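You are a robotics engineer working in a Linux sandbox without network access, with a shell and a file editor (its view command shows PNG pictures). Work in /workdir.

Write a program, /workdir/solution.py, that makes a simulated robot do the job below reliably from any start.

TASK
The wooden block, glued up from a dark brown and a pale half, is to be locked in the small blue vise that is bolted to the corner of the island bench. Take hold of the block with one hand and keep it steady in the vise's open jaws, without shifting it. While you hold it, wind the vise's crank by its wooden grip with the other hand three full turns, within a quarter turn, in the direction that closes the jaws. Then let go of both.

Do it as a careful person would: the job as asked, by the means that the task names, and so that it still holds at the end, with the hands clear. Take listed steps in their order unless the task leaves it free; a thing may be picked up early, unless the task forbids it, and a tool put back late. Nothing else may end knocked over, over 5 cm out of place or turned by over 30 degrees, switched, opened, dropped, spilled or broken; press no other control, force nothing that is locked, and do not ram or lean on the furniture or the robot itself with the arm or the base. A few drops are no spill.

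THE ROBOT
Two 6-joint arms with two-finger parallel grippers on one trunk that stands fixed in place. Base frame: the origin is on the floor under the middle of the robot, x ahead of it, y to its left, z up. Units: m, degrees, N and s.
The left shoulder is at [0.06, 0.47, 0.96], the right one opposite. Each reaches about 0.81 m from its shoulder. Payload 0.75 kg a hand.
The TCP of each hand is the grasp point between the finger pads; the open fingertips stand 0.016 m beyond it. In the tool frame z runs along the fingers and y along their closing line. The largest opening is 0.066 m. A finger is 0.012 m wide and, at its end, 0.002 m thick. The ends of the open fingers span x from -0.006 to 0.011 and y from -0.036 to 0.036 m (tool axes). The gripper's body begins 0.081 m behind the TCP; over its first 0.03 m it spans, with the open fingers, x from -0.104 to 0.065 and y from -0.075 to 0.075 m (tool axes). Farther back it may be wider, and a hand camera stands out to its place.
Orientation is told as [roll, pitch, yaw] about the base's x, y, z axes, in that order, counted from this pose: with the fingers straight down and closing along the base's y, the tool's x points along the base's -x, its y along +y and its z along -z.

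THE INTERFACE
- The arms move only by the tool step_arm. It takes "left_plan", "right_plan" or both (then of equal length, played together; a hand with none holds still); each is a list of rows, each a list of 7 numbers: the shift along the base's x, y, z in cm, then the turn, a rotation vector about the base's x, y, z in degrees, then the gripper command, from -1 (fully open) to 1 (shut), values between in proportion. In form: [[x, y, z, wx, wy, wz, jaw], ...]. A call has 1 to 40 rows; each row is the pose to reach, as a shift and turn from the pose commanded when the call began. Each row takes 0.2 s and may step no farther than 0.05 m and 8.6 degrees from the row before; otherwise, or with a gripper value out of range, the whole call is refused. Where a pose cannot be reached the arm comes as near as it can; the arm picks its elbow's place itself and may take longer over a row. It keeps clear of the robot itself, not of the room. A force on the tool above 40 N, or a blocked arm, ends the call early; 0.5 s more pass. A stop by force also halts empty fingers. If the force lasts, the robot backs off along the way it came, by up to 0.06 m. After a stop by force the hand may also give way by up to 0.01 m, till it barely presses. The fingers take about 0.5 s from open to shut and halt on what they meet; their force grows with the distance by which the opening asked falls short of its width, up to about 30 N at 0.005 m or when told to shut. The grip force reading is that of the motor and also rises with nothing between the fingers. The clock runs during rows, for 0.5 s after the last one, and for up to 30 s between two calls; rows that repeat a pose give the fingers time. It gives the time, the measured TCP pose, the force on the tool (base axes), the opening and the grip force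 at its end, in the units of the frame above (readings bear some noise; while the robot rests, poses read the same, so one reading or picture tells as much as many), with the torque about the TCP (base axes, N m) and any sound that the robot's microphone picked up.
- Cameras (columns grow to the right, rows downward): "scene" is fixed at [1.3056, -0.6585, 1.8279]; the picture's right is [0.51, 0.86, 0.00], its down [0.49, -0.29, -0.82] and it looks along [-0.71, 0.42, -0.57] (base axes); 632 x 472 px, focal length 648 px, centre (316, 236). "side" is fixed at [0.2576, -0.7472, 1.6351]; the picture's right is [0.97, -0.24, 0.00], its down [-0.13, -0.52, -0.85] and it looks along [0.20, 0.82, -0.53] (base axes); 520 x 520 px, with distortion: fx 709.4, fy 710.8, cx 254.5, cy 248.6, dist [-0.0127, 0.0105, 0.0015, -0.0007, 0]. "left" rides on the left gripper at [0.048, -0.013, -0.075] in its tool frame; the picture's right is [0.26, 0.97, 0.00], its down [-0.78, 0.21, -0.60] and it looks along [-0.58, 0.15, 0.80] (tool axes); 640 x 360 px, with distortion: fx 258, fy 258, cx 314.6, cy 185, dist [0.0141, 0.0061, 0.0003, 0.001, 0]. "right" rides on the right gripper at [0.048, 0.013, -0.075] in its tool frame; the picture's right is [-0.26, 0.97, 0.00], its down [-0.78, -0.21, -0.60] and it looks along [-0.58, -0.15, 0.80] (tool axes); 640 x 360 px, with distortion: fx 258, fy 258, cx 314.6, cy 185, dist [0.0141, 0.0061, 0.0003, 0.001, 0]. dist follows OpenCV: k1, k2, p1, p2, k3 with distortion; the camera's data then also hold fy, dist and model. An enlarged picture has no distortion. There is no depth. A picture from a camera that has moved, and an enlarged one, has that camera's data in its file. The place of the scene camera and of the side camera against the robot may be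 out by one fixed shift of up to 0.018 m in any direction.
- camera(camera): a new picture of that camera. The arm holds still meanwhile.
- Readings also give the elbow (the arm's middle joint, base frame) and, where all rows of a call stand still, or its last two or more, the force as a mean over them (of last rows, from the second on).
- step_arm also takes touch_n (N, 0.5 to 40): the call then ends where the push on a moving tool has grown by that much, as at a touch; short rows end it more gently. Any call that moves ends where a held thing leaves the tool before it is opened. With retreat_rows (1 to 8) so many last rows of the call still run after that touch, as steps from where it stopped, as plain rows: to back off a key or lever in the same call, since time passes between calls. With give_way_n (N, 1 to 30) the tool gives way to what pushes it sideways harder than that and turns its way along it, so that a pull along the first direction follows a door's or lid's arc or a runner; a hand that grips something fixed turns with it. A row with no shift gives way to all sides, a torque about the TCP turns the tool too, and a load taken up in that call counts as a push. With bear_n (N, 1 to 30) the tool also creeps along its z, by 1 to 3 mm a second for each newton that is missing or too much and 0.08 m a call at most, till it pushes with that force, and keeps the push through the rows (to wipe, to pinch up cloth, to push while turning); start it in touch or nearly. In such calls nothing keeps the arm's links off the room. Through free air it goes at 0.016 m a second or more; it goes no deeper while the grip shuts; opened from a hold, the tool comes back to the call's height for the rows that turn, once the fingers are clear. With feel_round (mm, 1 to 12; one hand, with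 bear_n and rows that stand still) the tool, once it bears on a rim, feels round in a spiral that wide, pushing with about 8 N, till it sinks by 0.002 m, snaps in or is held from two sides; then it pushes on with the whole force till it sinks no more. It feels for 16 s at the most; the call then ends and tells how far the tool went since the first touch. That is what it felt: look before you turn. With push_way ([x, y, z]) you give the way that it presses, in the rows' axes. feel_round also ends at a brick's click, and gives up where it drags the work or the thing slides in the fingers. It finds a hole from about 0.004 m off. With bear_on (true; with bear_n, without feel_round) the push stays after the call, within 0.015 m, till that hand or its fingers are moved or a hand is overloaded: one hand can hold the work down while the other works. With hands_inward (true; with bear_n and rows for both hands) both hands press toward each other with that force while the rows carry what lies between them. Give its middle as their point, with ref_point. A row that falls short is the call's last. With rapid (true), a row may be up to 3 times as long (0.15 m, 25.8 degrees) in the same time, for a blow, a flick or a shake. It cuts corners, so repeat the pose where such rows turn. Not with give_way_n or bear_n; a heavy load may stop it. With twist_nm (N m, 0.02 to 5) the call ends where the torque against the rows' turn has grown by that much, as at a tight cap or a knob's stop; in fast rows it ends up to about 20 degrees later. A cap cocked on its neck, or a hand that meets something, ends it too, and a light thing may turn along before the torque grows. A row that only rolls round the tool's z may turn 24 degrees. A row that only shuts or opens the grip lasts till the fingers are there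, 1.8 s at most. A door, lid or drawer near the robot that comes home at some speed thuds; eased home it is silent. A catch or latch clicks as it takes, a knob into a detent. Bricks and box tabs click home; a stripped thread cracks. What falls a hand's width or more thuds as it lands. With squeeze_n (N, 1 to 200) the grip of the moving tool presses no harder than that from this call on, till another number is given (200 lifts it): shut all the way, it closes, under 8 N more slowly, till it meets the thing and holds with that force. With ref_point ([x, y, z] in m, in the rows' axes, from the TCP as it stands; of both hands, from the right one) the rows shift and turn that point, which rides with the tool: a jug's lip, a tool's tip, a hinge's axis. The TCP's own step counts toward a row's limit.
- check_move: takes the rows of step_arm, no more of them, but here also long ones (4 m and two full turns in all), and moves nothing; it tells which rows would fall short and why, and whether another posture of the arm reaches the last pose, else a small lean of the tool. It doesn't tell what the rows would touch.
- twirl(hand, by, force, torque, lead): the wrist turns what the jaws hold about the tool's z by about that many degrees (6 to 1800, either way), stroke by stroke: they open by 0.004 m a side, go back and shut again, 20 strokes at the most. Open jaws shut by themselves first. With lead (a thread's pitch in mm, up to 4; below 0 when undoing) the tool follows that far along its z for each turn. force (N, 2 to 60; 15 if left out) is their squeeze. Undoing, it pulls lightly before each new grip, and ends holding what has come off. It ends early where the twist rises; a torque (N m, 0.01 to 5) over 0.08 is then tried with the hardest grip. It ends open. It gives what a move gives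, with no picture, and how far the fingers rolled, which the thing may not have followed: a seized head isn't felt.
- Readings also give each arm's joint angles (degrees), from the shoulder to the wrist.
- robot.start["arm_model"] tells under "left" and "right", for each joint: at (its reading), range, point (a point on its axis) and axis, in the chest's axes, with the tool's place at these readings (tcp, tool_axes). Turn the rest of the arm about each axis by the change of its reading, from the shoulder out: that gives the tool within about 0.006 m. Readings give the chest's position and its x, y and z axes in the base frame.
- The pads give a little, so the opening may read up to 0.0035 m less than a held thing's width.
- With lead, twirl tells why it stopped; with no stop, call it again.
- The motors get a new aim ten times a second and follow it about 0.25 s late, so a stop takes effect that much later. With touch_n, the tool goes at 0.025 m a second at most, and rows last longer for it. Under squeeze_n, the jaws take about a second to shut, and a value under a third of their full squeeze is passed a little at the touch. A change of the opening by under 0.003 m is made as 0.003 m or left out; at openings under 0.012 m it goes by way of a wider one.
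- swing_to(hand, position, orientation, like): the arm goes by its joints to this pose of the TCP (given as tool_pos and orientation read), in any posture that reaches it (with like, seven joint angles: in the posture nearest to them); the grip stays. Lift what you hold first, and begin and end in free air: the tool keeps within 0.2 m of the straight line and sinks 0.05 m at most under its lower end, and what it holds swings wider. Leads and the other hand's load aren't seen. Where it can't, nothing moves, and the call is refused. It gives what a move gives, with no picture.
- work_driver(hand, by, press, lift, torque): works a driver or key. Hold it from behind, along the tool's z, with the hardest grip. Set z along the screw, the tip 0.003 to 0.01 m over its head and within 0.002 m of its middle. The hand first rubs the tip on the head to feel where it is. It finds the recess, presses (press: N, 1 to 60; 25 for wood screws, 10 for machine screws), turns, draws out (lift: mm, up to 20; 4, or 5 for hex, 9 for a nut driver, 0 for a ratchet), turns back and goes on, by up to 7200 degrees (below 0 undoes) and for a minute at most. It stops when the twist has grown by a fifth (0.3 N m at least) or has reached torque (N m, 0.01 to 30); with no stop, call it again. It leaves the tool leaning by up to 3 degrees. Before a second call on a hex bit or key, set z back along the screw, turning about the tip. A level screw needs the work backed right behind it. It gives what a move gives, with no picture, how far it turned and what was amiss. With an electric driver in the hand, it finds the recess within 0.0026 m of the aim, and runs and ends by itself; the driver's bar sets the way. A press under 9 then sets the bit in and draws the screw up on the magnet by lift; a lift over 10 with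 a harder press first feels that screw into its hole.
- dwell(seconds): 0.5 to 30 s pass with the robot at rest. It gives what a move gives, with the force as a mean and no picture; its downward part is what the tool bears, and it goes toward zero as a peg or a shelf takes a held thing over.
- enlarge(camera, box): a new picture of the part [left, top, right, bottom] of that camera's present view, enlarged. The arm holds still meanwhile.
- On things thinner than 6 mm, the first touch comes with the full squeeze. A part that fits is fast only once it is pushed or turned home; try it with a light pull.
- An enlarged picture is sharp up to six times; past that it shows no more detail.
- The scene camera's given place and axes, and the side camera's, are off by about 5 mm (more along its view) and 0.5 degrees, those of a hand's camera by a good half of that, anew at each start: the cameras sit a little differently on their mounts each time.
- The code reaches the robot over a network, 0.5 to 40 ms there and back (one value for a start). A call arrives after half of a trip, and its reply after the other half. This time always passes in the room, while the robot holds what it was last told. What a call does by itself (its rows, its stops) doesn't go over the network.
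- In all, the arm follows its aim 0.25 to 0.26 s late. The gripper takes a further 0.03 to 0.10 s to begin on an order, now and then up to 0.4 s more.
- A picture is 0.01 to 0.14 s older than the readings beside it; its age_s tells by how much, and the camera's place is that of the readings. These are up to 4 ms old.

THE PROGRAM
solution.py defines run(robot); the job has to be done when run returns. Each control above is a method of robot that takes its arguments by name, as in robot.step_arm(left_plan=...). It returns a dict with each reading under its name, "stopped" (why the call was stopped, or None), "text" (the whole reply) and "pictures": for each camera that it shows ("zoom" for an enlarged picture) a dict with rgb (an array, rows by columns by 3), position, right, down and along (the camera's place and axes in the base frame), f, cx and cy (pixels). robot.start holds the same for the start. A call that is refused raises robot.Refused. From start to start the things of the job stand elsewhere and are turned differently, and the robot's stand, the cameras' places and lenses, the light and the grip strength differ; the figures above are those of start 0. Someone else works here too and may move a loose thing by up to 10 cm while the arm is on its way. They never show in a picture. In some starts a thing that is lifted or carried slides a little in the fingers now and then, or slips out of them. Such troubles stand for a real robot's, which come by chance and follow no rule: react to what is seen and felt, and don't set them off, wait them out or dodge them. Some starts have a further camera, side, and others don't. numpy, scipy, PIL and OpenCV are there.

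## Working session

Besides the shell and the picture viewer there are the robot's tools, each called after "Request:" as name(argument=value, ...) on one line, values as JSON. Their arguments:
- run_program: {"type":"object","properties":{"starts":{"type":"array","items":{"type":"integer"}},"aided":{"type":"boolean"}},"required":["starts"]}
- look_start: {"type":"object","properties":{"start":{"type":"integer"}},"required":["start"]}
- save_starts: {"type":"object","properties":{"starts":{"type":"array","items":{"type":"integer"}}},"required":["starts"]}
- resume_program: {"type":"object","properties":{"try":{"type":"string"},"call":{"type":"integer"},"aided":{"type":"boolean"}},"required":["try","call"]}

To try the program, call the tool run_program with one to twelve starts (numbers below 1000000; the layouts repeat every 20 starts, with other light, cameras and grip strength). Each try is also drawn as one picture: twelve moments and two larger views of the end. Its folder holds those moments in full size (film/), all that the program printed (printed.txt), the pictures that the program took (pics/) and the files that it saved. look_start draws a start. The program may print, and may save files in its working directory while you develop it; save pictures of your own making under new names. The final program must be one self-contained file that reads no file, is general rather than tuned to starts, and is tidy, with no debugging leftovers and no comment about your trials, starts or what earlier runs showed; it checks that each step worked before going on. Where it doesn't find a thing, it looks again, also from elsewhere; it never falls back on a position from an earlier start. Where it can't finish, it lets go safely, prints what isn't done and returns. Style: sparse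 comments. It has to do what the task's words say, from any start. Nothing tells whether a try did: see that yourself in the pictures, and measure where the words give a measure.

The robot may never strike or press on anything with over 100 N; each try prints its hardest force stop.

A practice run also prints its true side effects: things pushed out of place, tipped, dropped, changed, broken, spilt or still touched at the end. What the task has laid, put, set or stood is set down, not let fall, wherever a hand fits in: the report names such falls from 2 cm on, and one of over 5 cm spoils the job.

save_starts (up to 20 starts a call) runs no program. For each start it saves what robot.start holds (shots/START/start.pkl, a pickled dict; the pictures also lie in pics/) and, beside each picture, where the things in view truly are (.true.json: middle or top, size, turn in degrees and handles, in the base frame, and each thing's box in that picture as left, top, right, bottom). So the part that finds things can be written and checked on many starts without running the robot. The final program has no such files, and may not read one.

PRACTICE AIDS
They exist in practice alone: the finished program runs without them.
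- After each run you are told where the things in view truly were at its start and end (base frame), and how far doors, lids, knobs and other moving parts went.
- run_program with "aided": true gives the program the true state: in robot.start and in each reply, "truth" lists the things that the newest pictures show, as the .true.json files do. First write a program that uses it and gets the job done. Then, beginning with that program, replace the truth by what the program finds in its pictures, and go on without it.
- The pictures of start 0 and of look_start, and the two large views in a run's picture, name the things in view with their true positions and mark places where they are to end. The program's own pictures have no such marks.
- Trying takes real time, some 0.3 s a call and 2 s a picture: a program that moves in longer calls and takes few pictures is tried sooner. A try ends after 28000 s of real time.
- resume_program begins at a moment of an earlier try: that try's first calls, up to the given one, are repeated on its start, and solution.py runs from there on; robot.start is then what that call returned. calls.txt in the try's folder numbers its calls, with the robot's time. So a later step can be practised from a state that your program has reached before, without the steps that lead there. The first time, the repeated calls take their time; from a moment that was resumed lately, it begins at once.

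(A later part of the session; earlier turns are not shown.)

View /workdir/dev/m0.png

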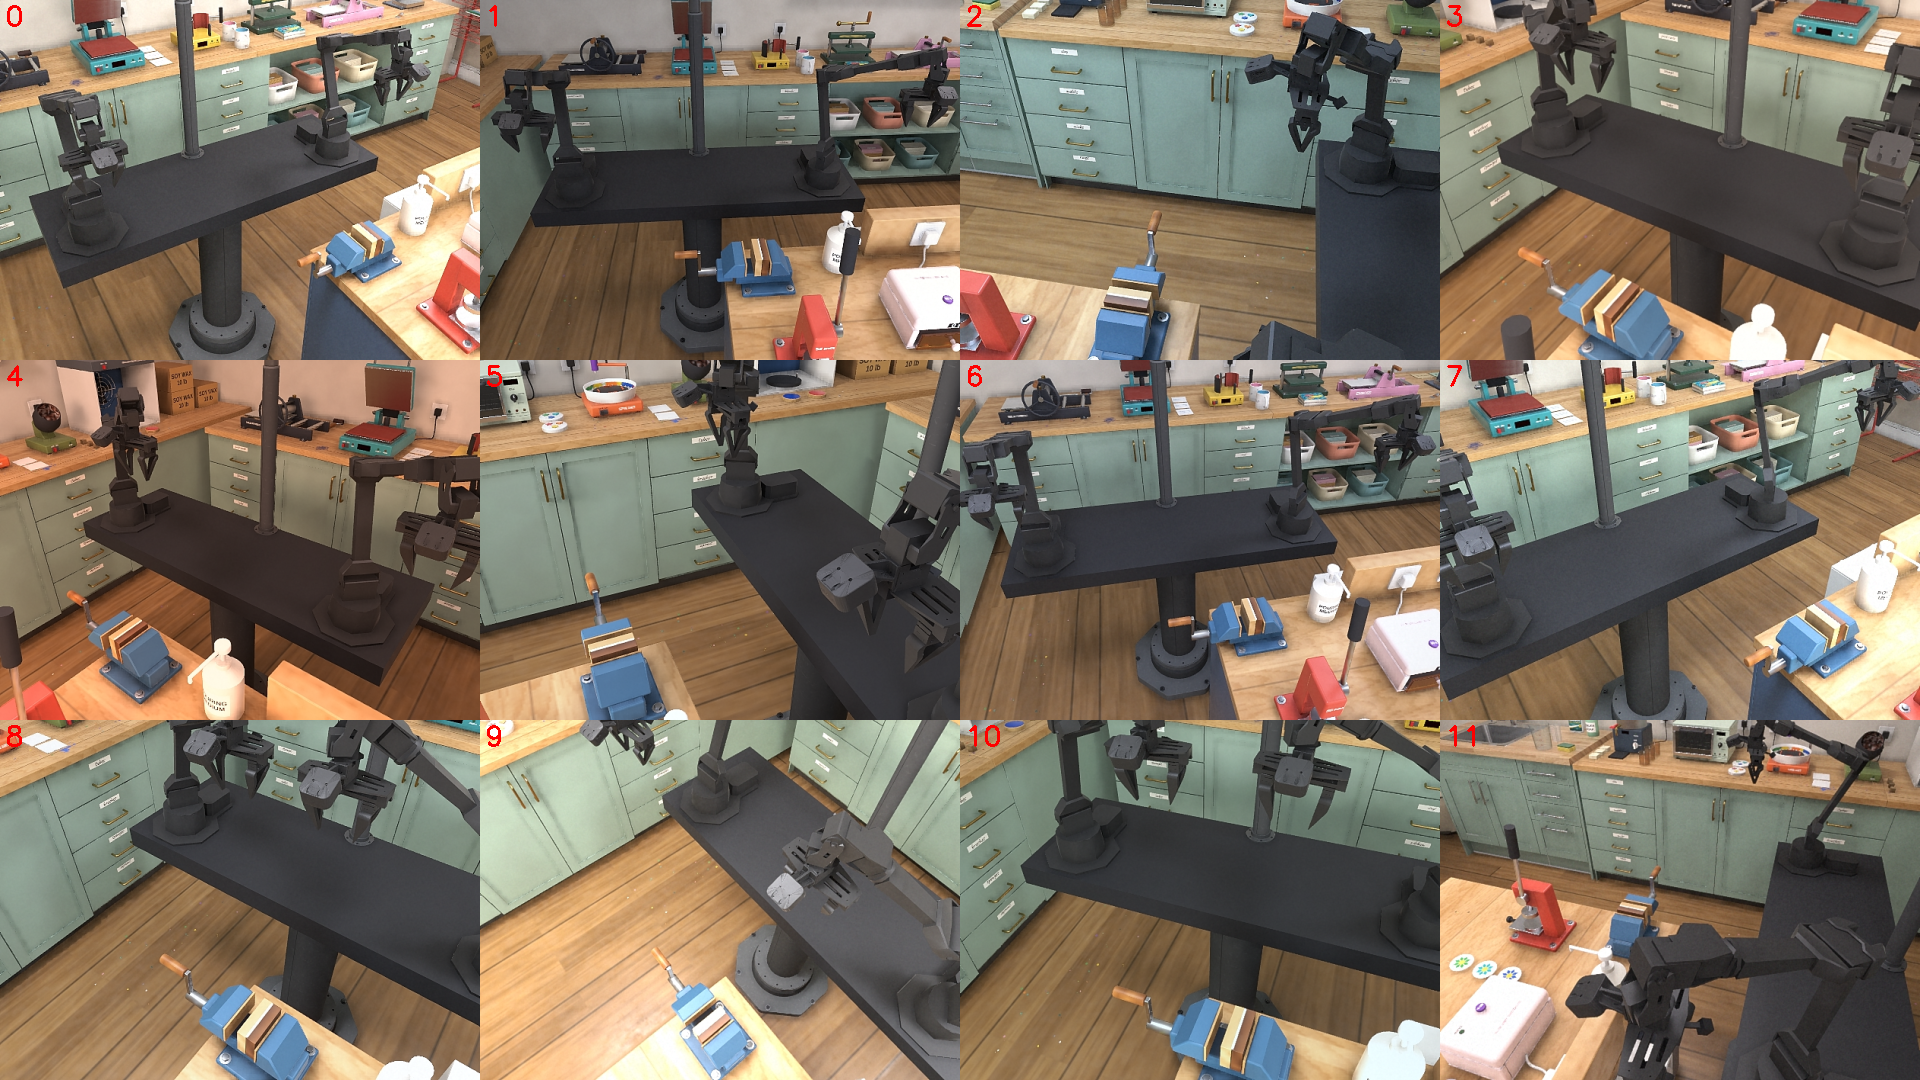

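View /workdir/dev/m1.png

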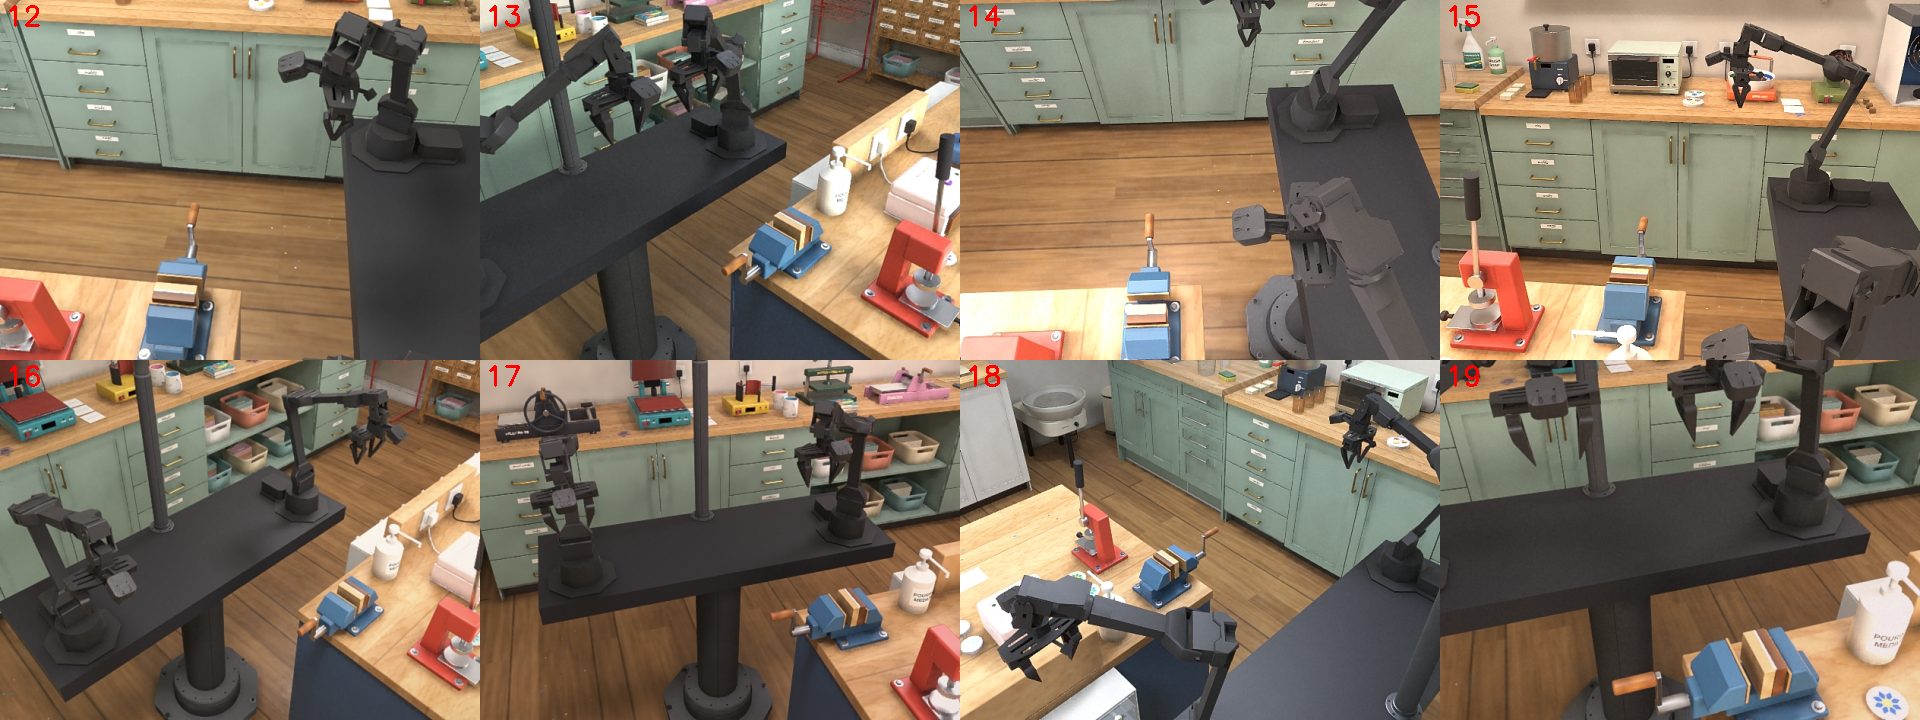

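```bash
cd /workdir; python3 -c "
import pickle,json,numpy as np,cv2
ims=[]
for s in range(20):
    d=pickle.load(open(f'shots/{s}/start.pkl','rb'))
    p=d['pictures']['side']
    print(s,p['position'],p['along'],p['f'],p['rgb'].shape,p.get('dist'),p.get('model'), d['left_orientation'],d['right_orientation'])
    print('   ',{k:(d['pictures'][k]['f'],d['pictures'][k]['cx'],d['pictures'][k]['cy'],d['pictures'][k]['rgb'].shape,d['pictures'][k].get('dist'),d['pictures'][k].get('model')) for k in ('left',)})
    im=p['rgb'][:,:,::-1].copy()
    im=cv2.resize(im,(380,300),interpolation=cv2.INTER_AREA)
    cv2.putText(im,str(s),(5,25),0,0.9,(0,0,255),2)
    ims.append(im)
cv2.imwrite('dev/m0.png',np.vstack([np.hstack(ims[i*5:i*5+5]) for i in range(4)]))
"
cat > solution.py <<'E'
import numpy as np, cv2
def proj(c,p):
    d=np.array(p)-c['position']
    return c['cx']+c['f']*d@c['right']/(d@c['along']), c['cy']+c['f']*d@c['down']/(d@c['along'])
def run(robot):
    print(robot.start['truth'])
    print([a for a in dir(robot) if not a.startswith('_')])
    t={x['name']:x for x in robot.start['truth']} if isinstance(robot.start['truth'],list) else None
    piv=np.array(t['vise crank']['pivot'])
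    for cam in ('scene','side'):
        c=robot.start['pictures'][cam]
        u,v=proj(c,piv+[0,0.06,0.03])
        d=np.linalg.norm(piv-c['position'])
        w=c['f']*0.17/d
        H,W=c['rgb'].shape[:2]
        box=[int(max(0,u-w)),int(max(0,v-w*.75)),int(min(W,u+w)),int(min(H,v+w*.75))]
        r=robot.enlarge(camera=cam,box=box)
        print(r['text'])
        print({k:(v if k!='rgb' else v.shape) for k,v in r['pictures']['zoom'].items()})
E
```

```text
0 [ 0.2576 -0.7472  1.6351] [ 0.2018  0.8231 -0.5308] 709.4 (520, 520, 3) [-0.0127  0.0105  0.0015 -0.0007  0.    ] radial [0.0, 0.5, 0.0] [0.0, 0.5, -0.2]
    {'left': (258.0, 314.6, 185.0, (360, 640, 3), array([0.0141, 0.0061, 0.0003, 0.001 , 0.    ]), 'radial')}
1 [0.4994 0.7629 1.8923] [-0.0841 -0.7158 -0.6932] 709.4 (520, 520, 3) [-0.0127  0.0105  0.0015 -0.0007  0.    ] radial [-1.1, 1.1, 0.0] [0.1, 0.4, -0.2]
    {'left': (258.0, 314.6, 185.0, (360, 640, 3), array([0.0141, 0.0061, 0.0003, 0.001 , 0.    ]), 'radial')}
2 [0.894  0.2869 1.7152] [-0.6299 -0.159  -0.7602] 495.5 (520, 520, 3) [-0.0127  0.0105  0.0015 -0.0007  0.    ] radial [0.1, 0.4, 0.1] [-0.5, 0.3, 0.1]
    {'left': (258.0, 314.6, 185.0, (360, 640, 3), array([0.0141, 0.0061, 0.0003, 0.001 , 0.    ]), 'radial')}
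3 [ 1.3007 -0.014   1.7987] [-0.769   0.1331 -0.6252] 709.4 (520, 520, 3) [-0.0127  0.0105  0.0015 -0.0007  0.    ] radial [0.0, 0.3, 0.0] [-0.6, 0.2, 0.1]
    {'left': (258.0, 314.6, 185.0, (360, 640, 3), array([0.0141, 0.0061, 0.0003, 0.001 , 0.    ]), 'radial')}
4 [ 1.3262 -0.1563  1.7832] [-0.7543  0.2783 -0.5947] 709.4 (520, 520, 3) [-0.0127  0.0105  0.0015 -0.0007  0.    ] radial [-1.1, 1.3, 0.0] [-0.5, 0.3, 0.1]
    {'left': (258.0, 314.6, 185.0, (360, 640, 3), array([0.0141, 0.0061, 0.0003, 0.001 , 0.    ]), 'radial')}
5 [1.0722 0.2173 1.5922] [-0.7777 -0.0825 -0.6232] 541.5 (520, 520, 3) [-0.0127  0.0105  0.0015 -0.0007  0.    ] radial [0.1, 0.3, -0.1] [-0.5, 0.2, -0.1]
    {'left': (258.0, 314.6, 185.0, (360, 640, 3), array([0.0141, 0.0061, 0.0003, 0.001 , 0.    ]), 'radial')}
6 [-0.278  -0.7421  1.9567] [ 0.469   0.5855 -0.6612] 709.4 (520, 520, 3) [-0.0127  0.0105  0.0015 -0.0007  0.    ] radial [-1.1, 1.2, 0.1] [0.0, 0.4, -0.2]
    {'left': (258.0, 314.6, 185.0, (360, 640, 3), array([0.0141, 0.0061, 0.0003, 0.001 , 0.    ]), 'radial')}
7 [ 0.0805 -0.6984  1.6667] [ 0.3605  0.6683 -0.6507] 644.7 (520, 520, 3) [-0.0127  0.0105  0.0015 -0.0007  0.    ] radial [-1.2, 1.2, 0.0] [-0.1, 0.4, 0.1]
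    {'left': (258.0, 314.6, 185.0, (360, 640, 3), array([0.0141, 0.0061, 0.0003, 0.001 , 0.    ]), 'radial')}
8 [0.5394 0.7791 1.8312] [-0.1216 -0.7181 -0.6852] 709.4 (520, 520, 3) [-0.0127  0.0105  0.0015 -0.0007  0.    ] radial [0.4, 0.4, -0.1] [-0.6, 0.3, 0.1]
    {'left': (258.0, 314.6, 185.0, (360, 640, 3), array([0.0141, 0.0061, 0.0003, 0.001 , 0.    ]), 'radial')}
9 [ 1.0265 -0.4461  1.5941] [-0.7495  0.3511 -0.5613] 494.8 (520, 520, 3) [-0.0127  0.0105  0.0015 -0.0007  0.    ] radial [0.5, 0.4, 0.0] [0.1, 0.4, -0.2]
    {'left': (258.0, 314.6, 185.0, (360, 640, 3), array([0.0141, 0.0061, 0.0003, 0.001 , 0.    ]), 'radial')}
10 [ 0.9448 -0.5573  1.8245] [-0.5017  0.5278 -0.6854] 709.4 (520, 520, 3) [-0.0127  0.0105  0.0015 -0.0007  0.    ] radial [0.6, 0.2, 0.0] [-0.5, 0.3, 0.1]
    {'left': (258.0, 314.6, 185.0, (360, 640, 3), array([0.0141, 0.0061, 0.0003, 0.001 , 0.    ]), 'radial')}
11 [0.9335 1.1255 1.8539] [-0.4867 -0.6924 -0.5326] 709.4 (520, 520, 3) [-0.0127  0.0105  0.0015 -0.0007  0.    ] radial [-1.0, 1.1, 0.0] [0.1, 0.3, -0.1]
    {'left': (258.0, 314.6, 185.0, (360, 640, 3), array([0.0141, 0.0061, 0.0003, 0.001 , 0.    ]), 'radial')}
12 [0.8942 0.2396 1.7288] [-0.6209 -0.1006 -0.7774] 508.8 (520, 520, 3) [-0.0127  0.0105  0.0015 -0.0007  0.    ] radial [0.0, 0.4, -0.1] [-0.5, 0.4, 0.1]
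    {'left': (258.0, 314.6, 185.0, (360, 640, 3), array([0.0141, 0.0061, 0.0003, 0.001 , 0.    ]), 'radial')}
13 [0.9219 0.2268 1.5547] [-0.6975 -0.2954 -0.6528] 613.8 (520, 520, 3) [-0.0127  0.0105  0.0015 -0.0007  0.    ] radial [0.6, 0.3, -0.1] [-0.7, 0.4, 0.0]
    {'left': (258.0, 314.6, 185.0, (360, 640, 3), array([0.0141, 0.0061, 0.0003, 0.001 , 0.    ]), 'radial')}
14 [ 0.2326 -0.5931  1.7861] [ 0.207   0.6924 -0.6911] 709.4 (520, 520, 3) [-0.0127  0.0105  0.0015 -0.0007  0.    ] radial [0.5, 0.3, 0.0] [0.0, 0.4, -0.1]
    {'left': (258.0, 314.6, 185.0, (360, 640, 3), array([0.0141, 0.0061, 0.0003, 0.001 , 0.    ]), 'radial')}
15 [-0.3311  0.7467  2.068 ] [ 0.5166 -0.4565 -0.7244] 653.5 (520, 520, 3) [-0.0127  0.0105  0.0015 -0.0007  0.    ] radial [-1.1, 1.1, 0.1] [0.0, 0.3, 0.1]
    {'left': (258.0, 314.6, 185.0, (360, 640, 3), array([0.0141, 0.0061, 0.0003, 0.001 , 0.    ]), 'radial')}
16 [ 1.1051 -0.0804  1.7531] [-0.7294  0.0564 -0.6818] 444.7 (520, 520, 3) [-0.0127  0.0105  0.0015 -0.0007  0.    ] radial [0.0, 0.5, 0.0] [0.1, 0.4, 0.1]
    {'left': (258.0, 314.6, 185.0, (360, 640, 3), array([0.0141, 0.0061, 0.0003, 0.001 , 0.    ]), 'radial')}
17 [0.8861 0.4091 1.5678] [-0.5949 -0.4812 -0.6439] 622.5 (520, 520, 3) [-0.0127  0.0105  0.0015 -0.0007  0.    ] radial [0.5, 0.4, 0.0] [-0.1, 0.3, -0.1]
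    {'left': (258.0, 314.6, 185.0, (360, 640, 3), array([0.0141, 0.0061, 0.0003, 0.001 , 0.    ]), 'radial')}
18 [0.9895 0.6879 1.7246] [-0.6685 -0.4365 -0.6022] 464.0 (520, 520, 3) [-0.0127  0.0105  0.0015 -0.0007  0.    ] radial [-1.0, 1.2, 0.0] [-0.1, 0.3, 0.1]
    {'left': (258.0, 314.6, 185.0, (360, 640, 3), array([0.0141, 0.0061, 0.0003, 0.001 , 0.    ]), 'radial')}
19 [0.6453 0.8564 1.7128] [-0.24   -0.7804 -0.5774] 709.4 (520, 520, 3) [-0.0127  0.0105  0.0015 -0.0007  0.    ] radial [0.5, 0.2, 0.0] [-0.6, 0.3, 0.0]
    {'left': (258.0, 314.6, 185.0, (360, 640, 3), array([0.0141, 0.0061, 0.0003, 0.001 , 0.    ]), 'radial')}
```

View /workdir/dev/m0.png

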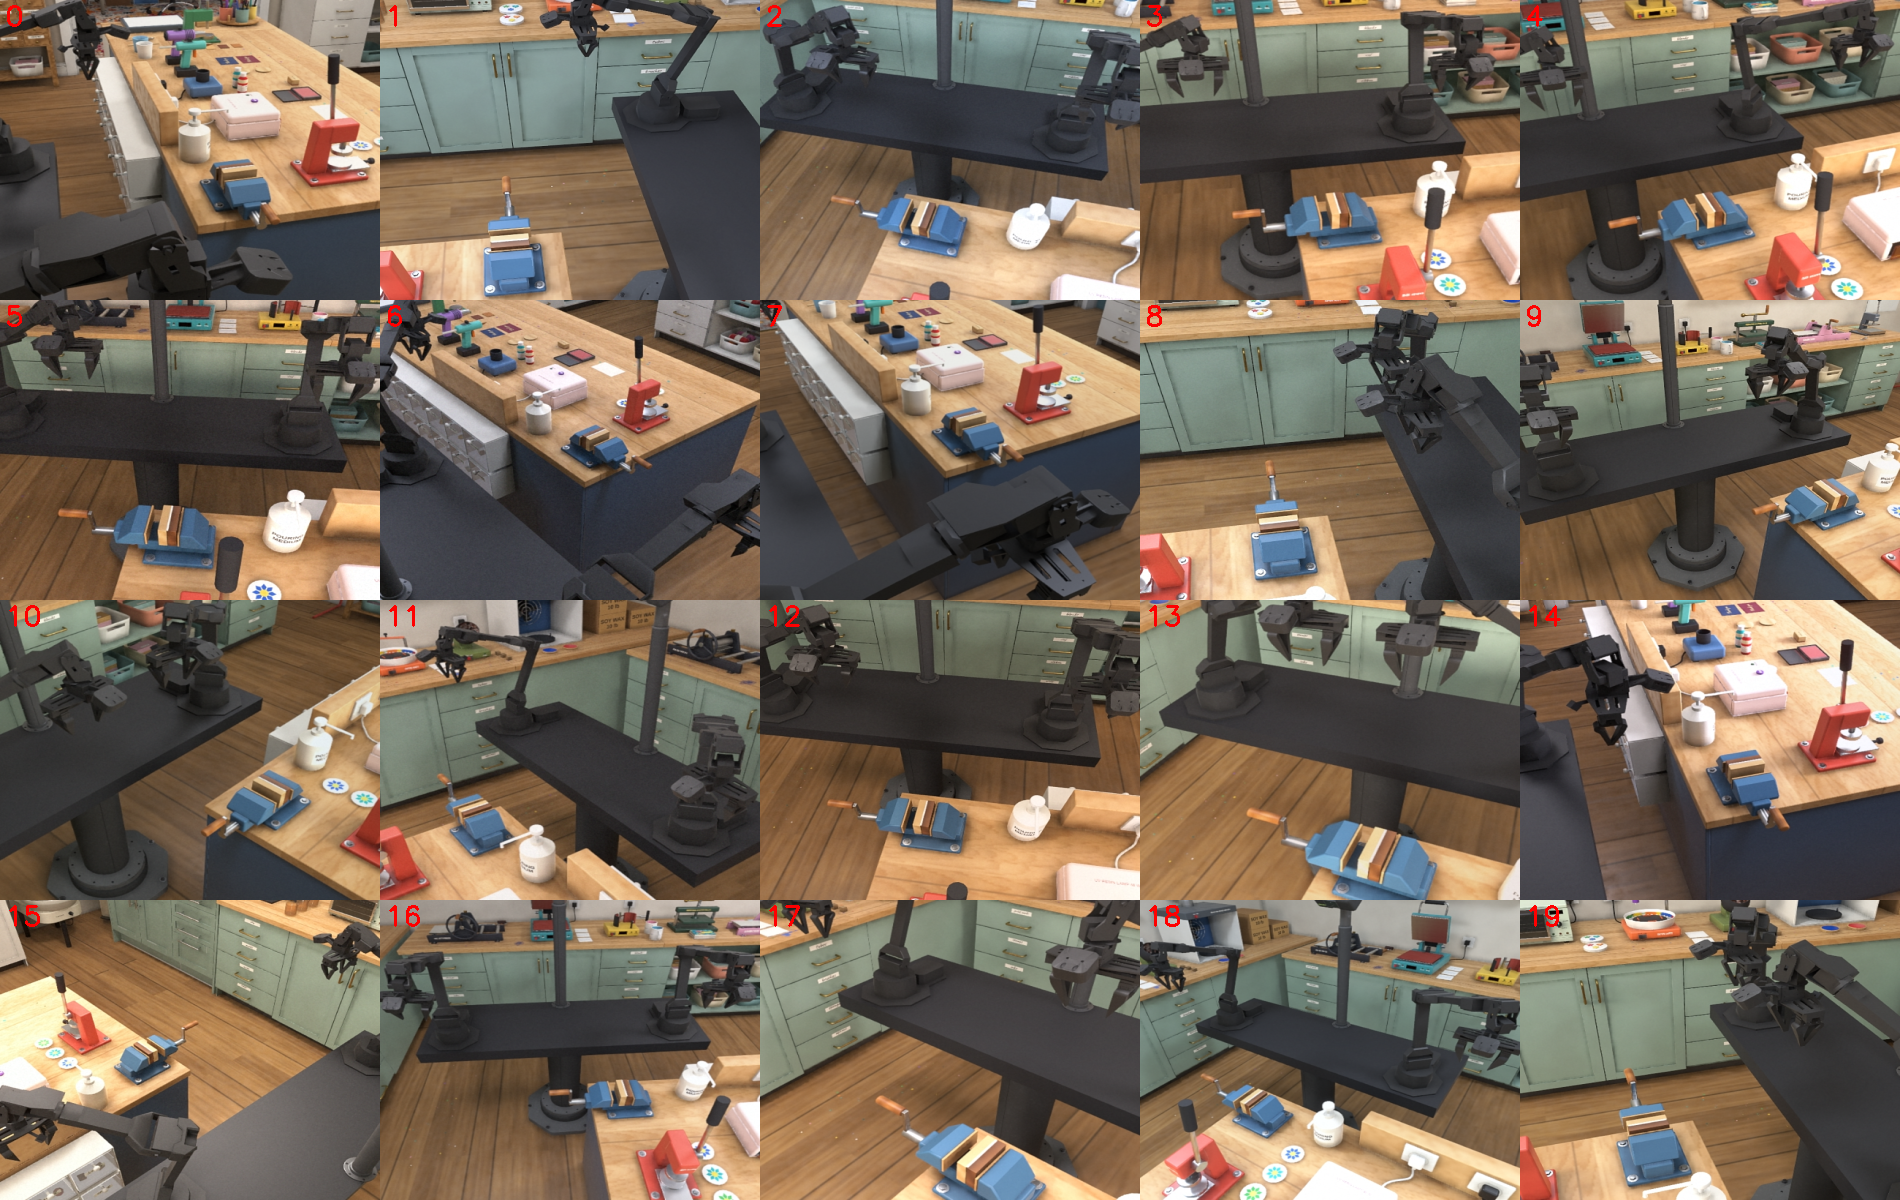

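Request:
run_program(starts=[1,19], aided=true)

```text
start 1: the program ran to its end; ended at 0 s after 2 calls; force stops 0; side effects: none; picture: runs/002_start1/film.png
truly, at the start (base frame, m): glued block middle [0.54, 0.141, 0.935], turned 0.0 degrees; vise crank middle [0.54, -0.025, 0.922], turned to 0.0 degrees (shut 0.0, open 1800.0); resin lamp plug middle [0.492, 0.64, 0.935], turned 90.0 degrees; pouring medium pump middle [0.515, 0.38, 1.025], slid to -0.0 (shut 0.0, open 0.013); resin lamp cord middle [0.549, 0.614, 0.863]
truly, at the end (base frame, m): glued block middle [0.54, 0.141, 0.935], turned 0.0 degrees; vise crank middle [0.54, -0.025, 0.922], turned to 0.0 degrees (shut 0.0, open 1800.0); resin lamp plug middle [0.492, 0.64, 0.935], turned 90.0 degrees; pouring medium pump middle [0.515, 0.38, 1.025], slid to -0.0 (shut 0.0, open 0.013); resin lamp cord middle [0.549, 0.614, 0.863]
truly, parts that move: vise crank turns from 0 (shut) to 1800 (open) degrees: 0 at the start, 0 to 0 on the way, 0 at the end; pouring medium pump slides from 0 (shut) to 13 (open) mm: -0 at the start, -0 to -0 on the way, -0 at the end
[{'name': 'glued block', 'centre': [0.54, 0.141, 0.935], 'size': [0.08, 0.036, 0.06], 'yaw': 0.0, 'tilt': 0, 'foot_top_z': [0.905, 0.965]}, {'name': 'vise crank', 'centre': [0.54, -0.025, 0.922], 'handles': [[0.54, -0.057, 0.958]], 'moves': 'turns', 'axis': [0.0, 1.0, 0.0], 'pivot': [0.54, 0.0, 0.89], 'now': 0.0, 'shut_open': [0.0, 1800.0]}, {'name': 'resin lamp plug', 'centre': [0.492, 0.64, 0.935], 'size': [0.036, 0.04, 0.043], 'yaw': 90.0, 'tilt': 90, 'foot_top_z': [0.915, 0.955]}, {'name': 'pouring medium pump', 'centre': [0.515, 0.38, 1.025], 'handles': [[0.5, 0.38, 1.036]], 'moves': 'slides', 'axis':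 [0.0, 0.0, -1.0], 'now': -0.0, 'shut_open': [0.0, 0.013]}, {'name': 'resin lamp cord', 'centre': [0.549, 0.614, 0.863], 'corners': [[0.505, 0.642, 0.87], [0.502, 0.638, 0.891], [0.617, 0.58, 0.875], [0.617, 0.58, 0.875]], 'top_z': 0.905}]
['Refused', 'start']
3.93 times; it has an f, cx and cy of its own
{'position': array([ 1.2703, -0.012 ,  1.6777]), 'right': array([0.0781, 0.9969, 0.    ]), 'down': array([ 0.561 , -0.0439, -0.8267]), 'along': array([-0.8242,  0.0645, -0.5627]), 'f': 1988.8, 'cx': 288.5, 'cy': -173.1, 'age_s': 0.043, 'rgb': (472, 632, 3)}
2.71 times; it has an f, cx and cy of its own
{'position': array([0.4994, 0.7629, 1.8923]), 'right': array([-0.9932,  0.1167,  0.    ]), 'down': array([ 0.0809,  0.6885, -0.7207]), 'along': array([-0.0841, -0.7158, -0.6932]), 'f': 1921.2, 'cx': 461.6, 'cy': -97.8, 'age_s': 0.019, 'rgb': (520, 520, 3)}

start 19: the program ran to its end; ended at 0 s after 2 calls; force stops 0; side effects: none; picture: runs/002_start19/film.png
truly, at the start (base frame, m): glued block middle [0.54, 0.141, 0.935], turned 0.0 degrees; vise crank middle [0.54, -0.025, 0.922], turned to 0.0 degrees (shut 0.0, open 1800.0); pouring medium pump middle [0.515, 0.38, 1.025], slid to -0.0 (shut 0.0, open 0.013); vise jaw middle [0.54, 0.066, 0.917], slid to 0.0 (shut -0.001, open 0.041); pouring medium jar middle [0.5, 0.38, 0.921], turned 90.0 degrees
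truly, at the end (base frame, m): glued block middle [0.54, 0.141, 0.935], turned 0.0 degrees; vise crank middle [0.54, -0.025, 0.922], turned to 0.0 degrees (shut 0.0, open 1800.0); pouring medium pump middle [0.515, 0.38, 1.025], slid to -0.0 (shut 0.0, open 0.013); vise jaw middle [0.54, 0.066, 0.917], slid to 0.0 (shut -0.001, open 0.041); pouring medium jar middle [0.5, 0.38, 0.921], turned 90.0 degrees
truly, parts that move: vise crank turns from 0 (shut) to 1800 (open) degrees: 0 at the start, 0 to 0 on the way, 0 at the end; pouring medium pump slides from 0 (shut) to 13 (open) mm: -0 at the start, -0 to -0 on the way, -0 at the end; vise jaw slides from -1 (shut) to 41 (open) mm: 0 at the start, 0 to 0 on the way, 0 at the end
[{'name': 'glued block', 'centre': [0.54, 0.141, 0.935], 'size': [0.08, 0.036, 0.06], 'yaw': 0.0, 'tilt': 0, 'foot_top_z': [0.905, 0.965]}, {'name': 'vise crank', 'centre': [0.54, -0.025, 0.922], 'handles': [[0.54, -0.057, 0.958]], 'moves': 'turns', 'axis': [0.0, 1.0, 0.0], 'pivot': [0.54, 0.0, 0.89], 'now': 0.0, 'shut_open': [0.0, 1800.0]}, {'name': 'pouring medium pump', 'centre': [0.515, 0.38, 1.025], 'handles': [[0.5, 0.38, 1.036]], 'moves': 'slides', 'axis': [0.0, 0.0, -1.0], 'now': -0.0, 'shut_open': [0.0, 0.013]}, {'name': 'vise jaw', 'centre': [0.54, 0.066, 0.917], 'moves': 'slides', 'axis': [0.0, 1.0, 0.0], 'now': 0.0, 'shut_open': [-0.001, 0.041]}, {'name': 'pouring medium jar', 'centre': [0.5, 0.38, 0.921], 'size': [0.084, 0.084, 0.142], 'yaw': 90.0, 'tilt': 0, 'foot_top_z': [0.85, 0.992]}]
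['Refused', 'start']
2.23 times; it has an f, cx and cy of its own
{'position': array([ 0.9692, -0.1245,  1.5149]), 'right': array([0.2828, 0.9592, 0.    ]), 'down': array([ 0.5706, -0.1682, -0.8039]), 'along': array([-0.771 ,  0.2273, -0.5948]), 'f': 1428.7, 'cx': 207.7, 'cy': -55.0, 'age_s': 0.021, 'rgb': (472, 632, 3)}
2.57 times; it has an f, cx and cy of its own
{'position': array([0.6453, 0.8564, 1.7128]), 'right': array([-0.9558,  0.294 ,  0.    ]), 'down': array([ 0.1698,  0.5519, -0.8164]), 'along': array([-0.24  , -0.7804, -0.5774]), 'f': 1825.6, 'cx': 482.5, 'cy': -51.9, 'age_s': 0.029, 'rgb': (520, 520, 3)}
```

```bash
cd /workdir; ls -R runs | head -80; cat runs/002_start1/calls.txt; python3 -c "
import cv2,glob,numpy as np
fs=sorted(glob.glob('runs/002_*/pics/*zoom*.png'));print(fs)
ims=[cv2.resize(cv2.imread(f),None,fx=1.5,fy=1.5,interpolation=cv2.INTER_CUBIC) for f in fs]
o=np.zeros((1500,1800,3),np.uint8)
for i,m in enumerate(ims):
    y=(i//2)*750;x=(i%2)*950
    m=m[:750,:1800-x]
    o[y:y+m.shape[0],x:x+m.shape[1]]=m
cv2.imwrite('dev/m0.png',o)"
```

```text
runs:
002_start1
002_start19

runs/002_start1:
calls.txt
film
film.png
pics
printed.txt
solution.py

runs/002_start1/film:
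00_0s.png
01_0s.png
02_0s.png
03_0s.png
04_0s.png
05_0s.png
06_0s.png
07_0s.png
08_0s.png
09_0s.png
10_0s.png
11_0s.png

runs/002_start1/pics:
000_left.json
000_left.png
000_right.json
000_right.png
000_scene.json
000_scene.png
000_side.json
000_side.png
001_zoom.json
001_zoom.png
002_zoom.json
002_zoom.png

runs/002_start19:
calls.txt
film
film.png
pics
printed.txt
solution.py

runs/002_start19/film:
00_0s.png
01_0s.png
02_0s.png
03_0s.png
04_0s.png
05_0s.png
06_0s.png
07_0s.png
08_0s.png
09_0s.png
10_0s.png
11_0s.png

runs/002_start19/pics:
000_left.json
000_left.png
000_right.json
000_right.png
000_scene.json
000_scene.png
000_side.json
000_side.png
001_zoom.json
001_zoom.png
002_zoom.json
002_zoom.png
1 0.1 s enlarge
2 0.1 s enlarge
['runs/002_start1/pics/001_zoom.png', 'runs/002_start1/pics/002_zoom.png', 'runs/002_start19/pics/001_zoom.png', 'runs/002_start19/pics/002_zoom.png']
```

View /workdir/dev/m0.png

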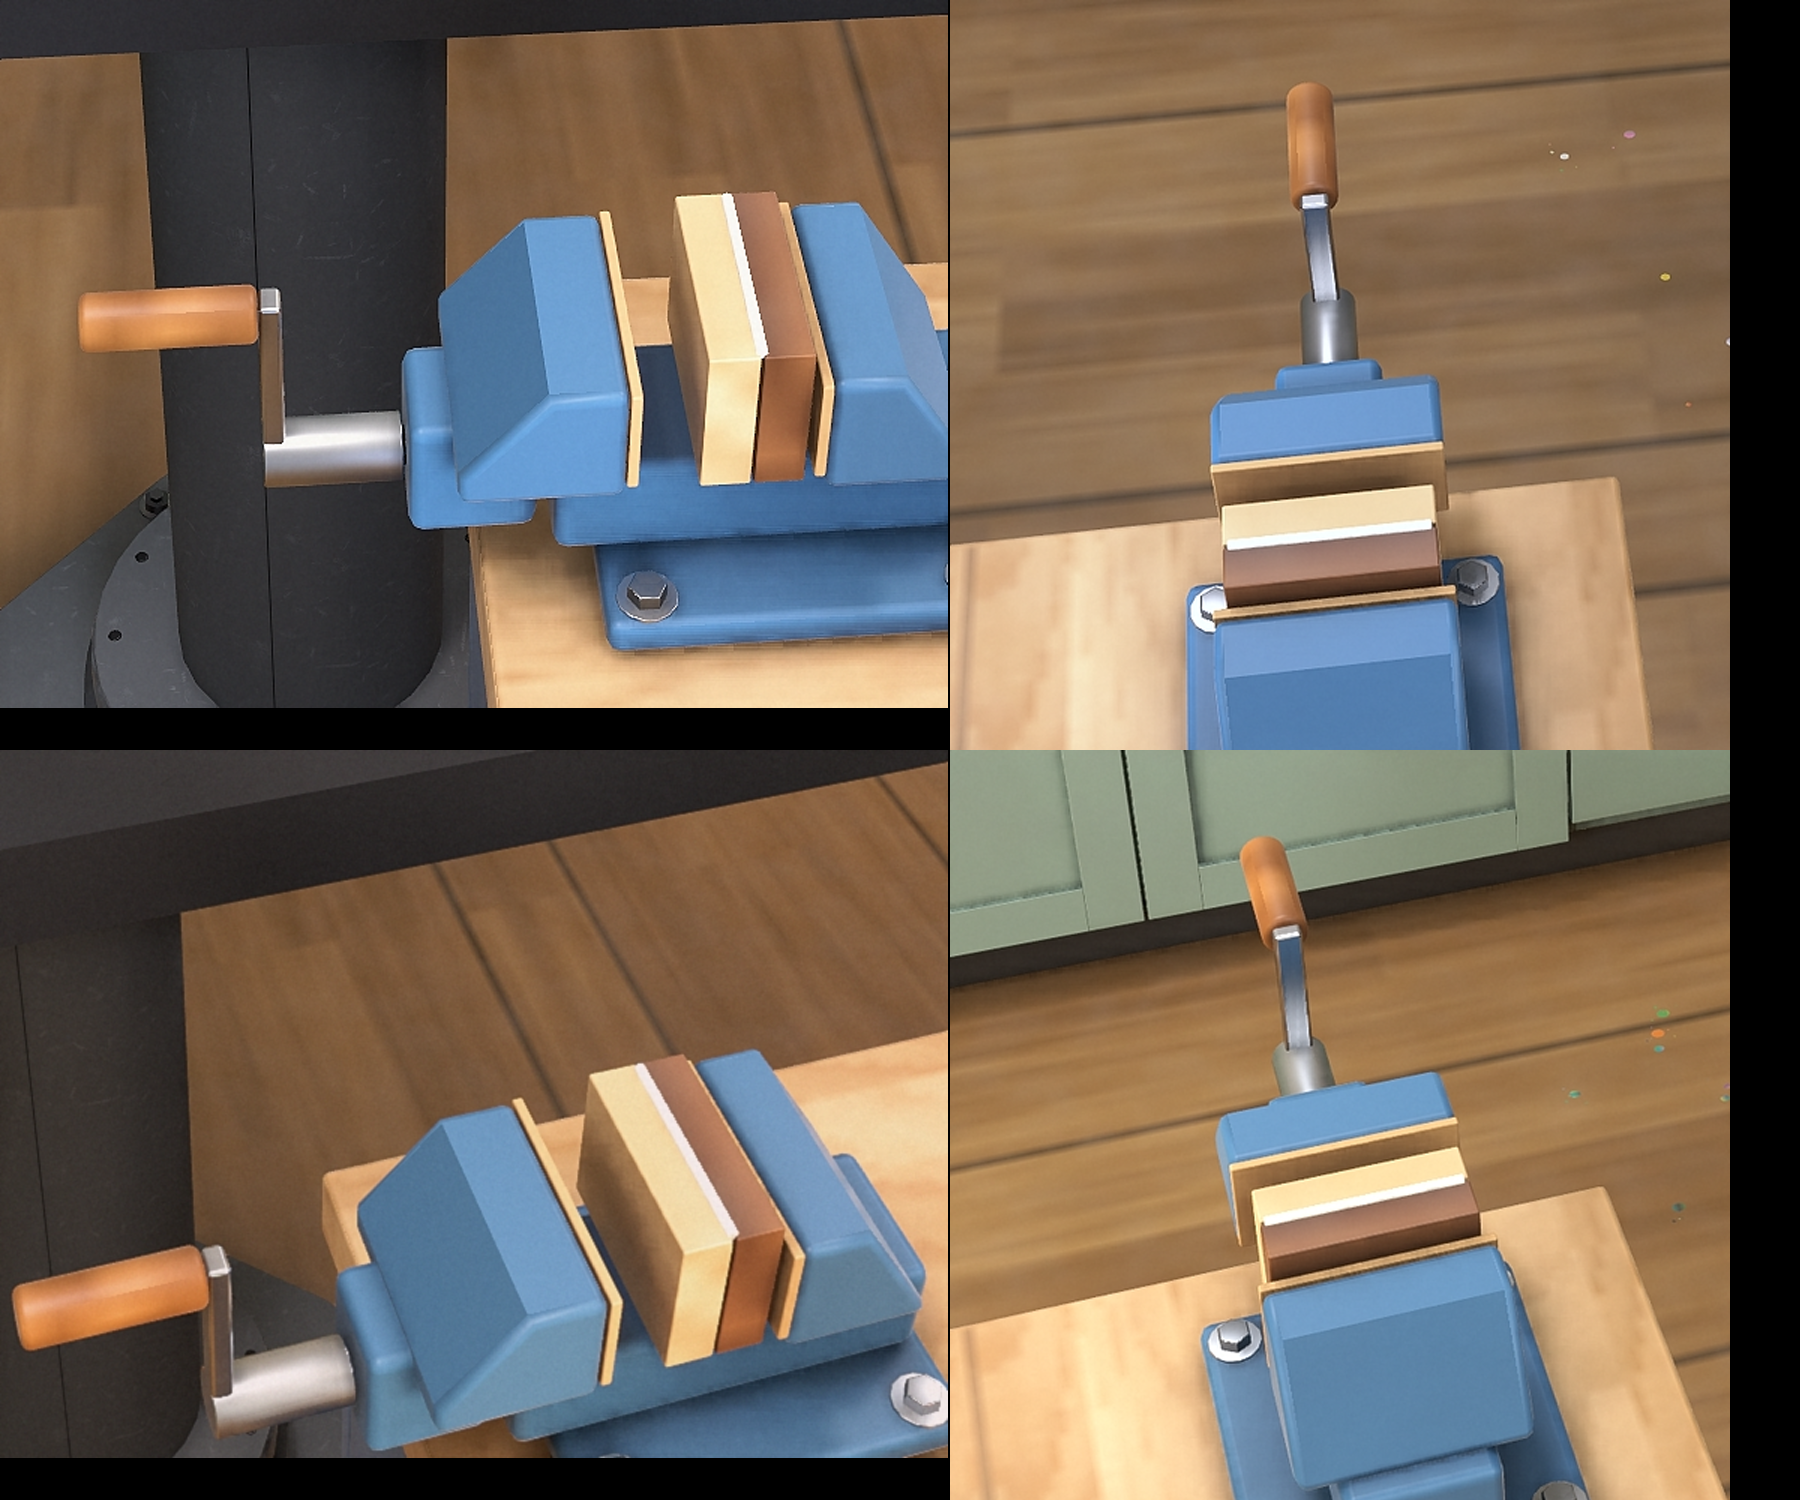

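```bash
cd /workdir; cat > dev/kin.py <<'E'
import numpy as np,pickle
from scipy.spatial.transform import Rotation as Rot
from scipy.optimize import least_squares
S=pickle.load(open('/workdir/shots/0/start.pkl','rb'))
R0=np.diag([-1.,1,-1])
def fk(h,q):
    m=S['arm_model'][h];R=np.eye(3);t=np.zeros(3)
    for a,p,q0,qi in zip(m['axis'],m['point'],m['at'],q):
        a=np.array(a);p=np.array(p)
        if not a.any(): continue
        r=Rot.from_rotvec(a/np.linalg.norm(a)*np.radians(qi-q0)).as_matrix()
        t=t+R@(p-r@p);R=R@r
    return R@m['tcp']+t+[0,0,.96],R@np.array(m['tool_axes']).T
def ik(h,p,R,q0):
    idx=[0,1,3,4,5,6];rg=np.array(S['arm_model'][h]['range'])[idx]
    def f(x):
        q=np.zeros(7);q[idx]=x;a,b=fk(h,q)
        return np.r_[(a-p)*1000,Rot.from_matrix(b@R.T).as_rotvec()*200]
    r=least_squares(f,np.clip(np.array(q0,float)[idx],rg[:,0]+.1,rg[:,1]-.1),bounds=(rg[:,0],rg[:,1]))
    q=np.zeros(7);q[idx]=r.x
    return q,np.linalg.norm(r.fun)
def frame(z,y):
    z=np.array(z,float);z/=np.linalg.norm(z);y=np.array(y,float);y-=z*(y@z);y/=np.linalg.norm(y)
    return np.c_[np.cross(y,z),y,z]
if __name__=='__main__':
    np.set_printoptions(precision=0,suppress=True,linewidth=150)
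    for X,Y in((.54,0),(.59,0),(.54,.05)):
      for pit in (20,30,40,50,60):
        R=Rot.from_euler('xyz',[0,-pit,0],degrees=True).as_matrix()@R0
        print('L',X,Y,pit,*ik('left',np.array([X,Y+.141,.97]),R,[30,20,0,70,0,60,0]))
    for X,Y in((.54,0),(.59,0)):
      for al,el in ((25,0),(35,0),(45,0),(35,30),(45,30),(45,45),(55,30)):
        a=np.radians(al);e=np.radians(el)
        z=[np.sin(a)*np.cos(e),np.cos(a),-np.sin(a)*np.sin(e)]
        for sg in (1,):
            R=frame(z,sg*np.cross([0,1,0],z))
            q=[30,30,0,60,-90,50,0];out=[]
            for th in np.radians(np.arange(0,360,45)):
                q,er=ik('right',np.array([X+.068*np.sin(th),Y-.057,.89+.068*np.cos(th)]),R,q);out.append(np.r_[q,er])
            out=np.array(out);print('R',X,al,el,sg,out.min(0),out.max(0),np.round(R[:,0]*100))
E
python3 dev/kin.py
```

```text
L 0.54 0 20 [ 39.  37.   0.  55. -13.  73.  41.] 2.5623853036438015e-13
L 0.54 0 30 [ 41.  31.   0.  67. -22.  60.  48.] 4.5358209722796093e-13
L 0.54 0 40 [ 43.  27.   0.  77. -35.  50.  60.] 2.491202818509201e-13
L 0.54 0 50 [ 45.  26.   0.  85. -53.  43.  77.] 4.946941600503336e-13
L 0.54 0 60 [ 47.  25.   0.  92. -74.  41.  98.] 3.924768563924375e-13
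L 0.59 0 20 [ 35.  52.   0.  27. -11.  85.  35.] 3.3686381944834014e-13
L 0.59 0 30 [ 37.  41.   0.  50. -19.  66.  42.] 4.687582411734293e-12
L 0.59 0 40 [ 39.  36.   0.  63. -31.  52.  52.] 6.0272047940119e-13
L 0.59 0 50 [ 41.  33.   0.  73. -48.  43.  68.] 2.5820861877164476e-13
L 0.59 0 60 [ 43.  32.   0.  81. -69.  39.  89.] 5.011961017885638e-13
L 0.54 0.05 20 [ 34.  29.   0.  67. -12.  67.  37.] 2.5030696604391547e-13
L 0.54 0.05 30 [ 36.  25.   0.  78. -21.  54.  45.] 2.5029069369920436e-13
L 0.54 0.05 40 [ 38.  21.   0.  87. -35.  44.  58.] 4.5327035257314643e-13
L 0.54 0.05 50 [ 40.  20.   0.  95. -55.  37.  78.] 3.958256011279527e-13
L 0.54 0.05 60 [ 42.  20.   0. 101. -80.  36. 102.] 2.320915355230493e-12
R 0.54 25 0 1 [ 27.  36.   0.  72. -52. -65. -74.   0.] [ 35.  60.   0. 107. -34. -51. -51.   0.] [ 91. -42.  -0.]
R 0.54 35 0 1 [  40.   33.    0.   83. -175.   40.   86.   42.] [  48.   56.    0.  111. -175.   63.   88.   68.] [ 82. -57.  -0.]
R 0.54 45 0 1 [  39.   34.    0.   83. -175.   41.   86.    9.] [  47.   56.    0.  111. -175.   64.   88.   35.] [ 71. -71.  -0.]
R 0.54 35 30 1 [ 29.  28.   0.  75. -68. -42. -46.   0.] [ 39.  52.   0. 109. -32. -29.  -9.   0.] [ 71. -57. -41.]
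R 0.54 45 30 1 [ 33.  26.   0.  78. -58. -34. -60.   0.] [ 43.  49.   0. 109. -11. -16. -17.   0.] [ 61. -71. -35.]
R 0.54 45 45 1 [  31.   25.    0.   71. -113.  -21.  -25.    0.] [ 41.  48.   0. 105. -39. -14.  48.   0.] [ 50. -71. -50.]
R 0.54 55 30 1 [  37.   25.    0.   78. -175.    5.   87.    0.] [  48.   47.    0.  108. -156.   28.  104.    8.] [ 50. -82. -29.]
R 0.59 25 0 1 [ 24.  41.   0.  52. -62. -60. -67.   0.] [ 32.  68.   0.  96. -40. -47. -39.   0.] [ 91. -42.  -0.]
R 0.59 35 0 1 [ 27.  39.   0.  62. -44. -59. -77.   0.] [ 36.  65.   0. 100. -23. -41. -54.   0.] [ 82. -57.  -0.]
R 0.59 45 0 1 [  36.   38.    0.   68. -175.   34.   86.   20.] [  44.   62.    0.  102. -175.   57.   87.   42.] [ 71. -71.  -0.]
R 0.59 35 30 1 [ 27.  34.   0.  57. -83. -38. -37.   0.] [ 35.  59.   0.  98. -42. -29.   7.   0.] [ 71. -57. -41.]
R 0.59 45 30 1 [ 30.  32.   0.  62. -84. -29. -51.   0.] [ 39.  56.   0.  99. -23. -16.  10.   0.] [ 61. -71. -35.]
R 0.59 45 45 1 [  29.   31.    0.   52. -126.  -27.   -7.    0.] [ 37.  56.   0.  94. -59. -17.  62.   0.] [ 50. -71. -50.]
R 0.59 55 30 1 [  33.   31.    0.   63. -114.  -22.  -83.    0.] [43. 54.  0. 99. 12. -2. 41.  0.] [ 50. -82. -29.]
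```

```bash
cd /workdir; cat > dev/lib.py <<'E'
import numpy as np, cv2, pickle
from scipy.spatial.transform import Rotation as Rot
np.set_printoptions(precision=4,suppress=True,linewidth=170)
R0=np.diag([-1.,1,-1])
def rot(o): return Rot.from_euler('xyz',o,degrees=True).as_matrix()@R0
def rpy(R): return Rot.from_matrix(R@R0).as_euler('xyz',degrees=True)
def frame(z,y):
    z=np.array(z,float);z/=np.linalg.norm(z);y=np.array(y,float);y-=z*(y@z);y/=np.linalg.norm(y)
    return np.c_[np.cross(y,z),y,z]
def proj(c,p):
    d=np.array(p)-c['position']
    return c['cx']+c['f']*d@c['right']/(d@c['along']), c['cy']+c['f']*d@c['down']/(d@c['along'])
class B:
    def __init__(s,robot):
        s.robot=robot;s.r=robot.start;s.jaw={'left':-1,'right':-1};s.truth={};s.note(s.r)
    def note(s,r):
        if 'left_tool_pos' in r: s.r=r
        for t in r.get('truth') or []: s.truth[t['name']]=t
        return r
    def pose(s,h): return np.array(s.r[h+'_tool_pos']),rot(s.r[h+'_orientation'])
    def show(s,h,tag=''):
        r=s.r
        print(tag,h,'t',r['time_s'],r[h+'_tool_pos'],r[h+'_orientation'],'F',r[h+'_force'],'gap',r[h+'_finger_gap'],r[h+'_grasp_force'],'q',r[h+'_joint angles'],r['stopped'] or '')
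    def shift(s,h,d,w=(0,0,0),step=.025,turn=6,**k):
        d=np.array(d,float);w=np.array(w,float)
        n=int(max(1,np.ceil(np.linalg.norm(d)/step),np.ceil(np.linalg.norm(w)/turn)))
        rows=[[*(d*100*i/n),*(w*i/n),s.jaw[h]] for i in range(1,n+1)]
        rows+=[rows[-1]]
        return s.note(s.robot.step_arm(**{h+'_plan':[[float(v) for v in r] for r in rows]},**k))
    def go(s,h,p,R,**k):
        p0,Q=s.pose(h)
        return s.shift(h,p-p0,Rot.from_matrix(R@Q.T).as_rotvec(degrees=True),**k)
    def grip(s,h,j,n=5,**k):
        s.jaw[h]=j
        return s.note(s.robot.step_arm(**{h+'_plan':[[0,0,0,0,0,0,j]]*n},**k))
    def zoom(s,cam,p,half):
        c=s.robot.start['pictures'][cam]
        u,v=proj(c,p);w=c['f']*half/np.linalg.norm(p-c['position']);H,W=c['rgb'].shape[:2]
        return s.note(s.robot.enlarge(camera=cam,box=[int(max(0,u-w)),int(max(0,v-w*H/W)),int(min(W,u+w)),int(min(H,v+w*H/W))]))
E
cat > dev/e1.py <<'E'
def run(robot):
    b=B(robot)
    blk=np.array(b.truth['glued block']['centre']);piv=np.array(b.truth['vise crank']['pivot'])
    RL=rot([0,-35,0])
    top=blk+[0,0,.03]
    p,R=b.pose('left')
    r=b.go('left',top+[-.07,0,.16],RL);b.show('left')
    print(r['text']);print(r.keys(), r['pictures'].keys())
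    r=b.note(robot.camera(camera='left'));print(r['text'],r.keys())
    b.go('left',top-RL[:,2]*.08,RL);b.show('left');print(top-RL[:,2]*.08)
    b.note(robot.camera(camera='left'))
    b.go('left',top-RL[:,2]*.04,RL);b.show('left');print(top-RL[:,2]*.04)
    b.note(robot.camera(camera='left'))
    a=np.radians(35);z=[np.sin(a),np.cos(a),0]
    RR=frame(z,[0,0,-1]);print(RR)
    h=piv+[0,-.057,.068]
    r=b.note(robot.swing_to(hand='right',position=[float(v) for v in h-RR[:,2]*.15+[0,0,.05]],orientation=[float(v) for v in rpy(RR)],like=[30,35,0,85,-35,-50,-65]));b.show('right');print(r['text'])
    b.note(robot.camera(camera='right'))
    b.go('right',h-RR[:,2]*.07,RR);b.show('right');print(h-RR[:,2]*.07)
    b.note(robot.camera(camera='right'))
    b.zoom('scene',piv+[0,.03,.06],.22)
    b.zoom('side',piv+[0,.03,.06],.22)
E
cat dev/lib.py dev/e1.py > solution.py
```

```text
(no output)
```

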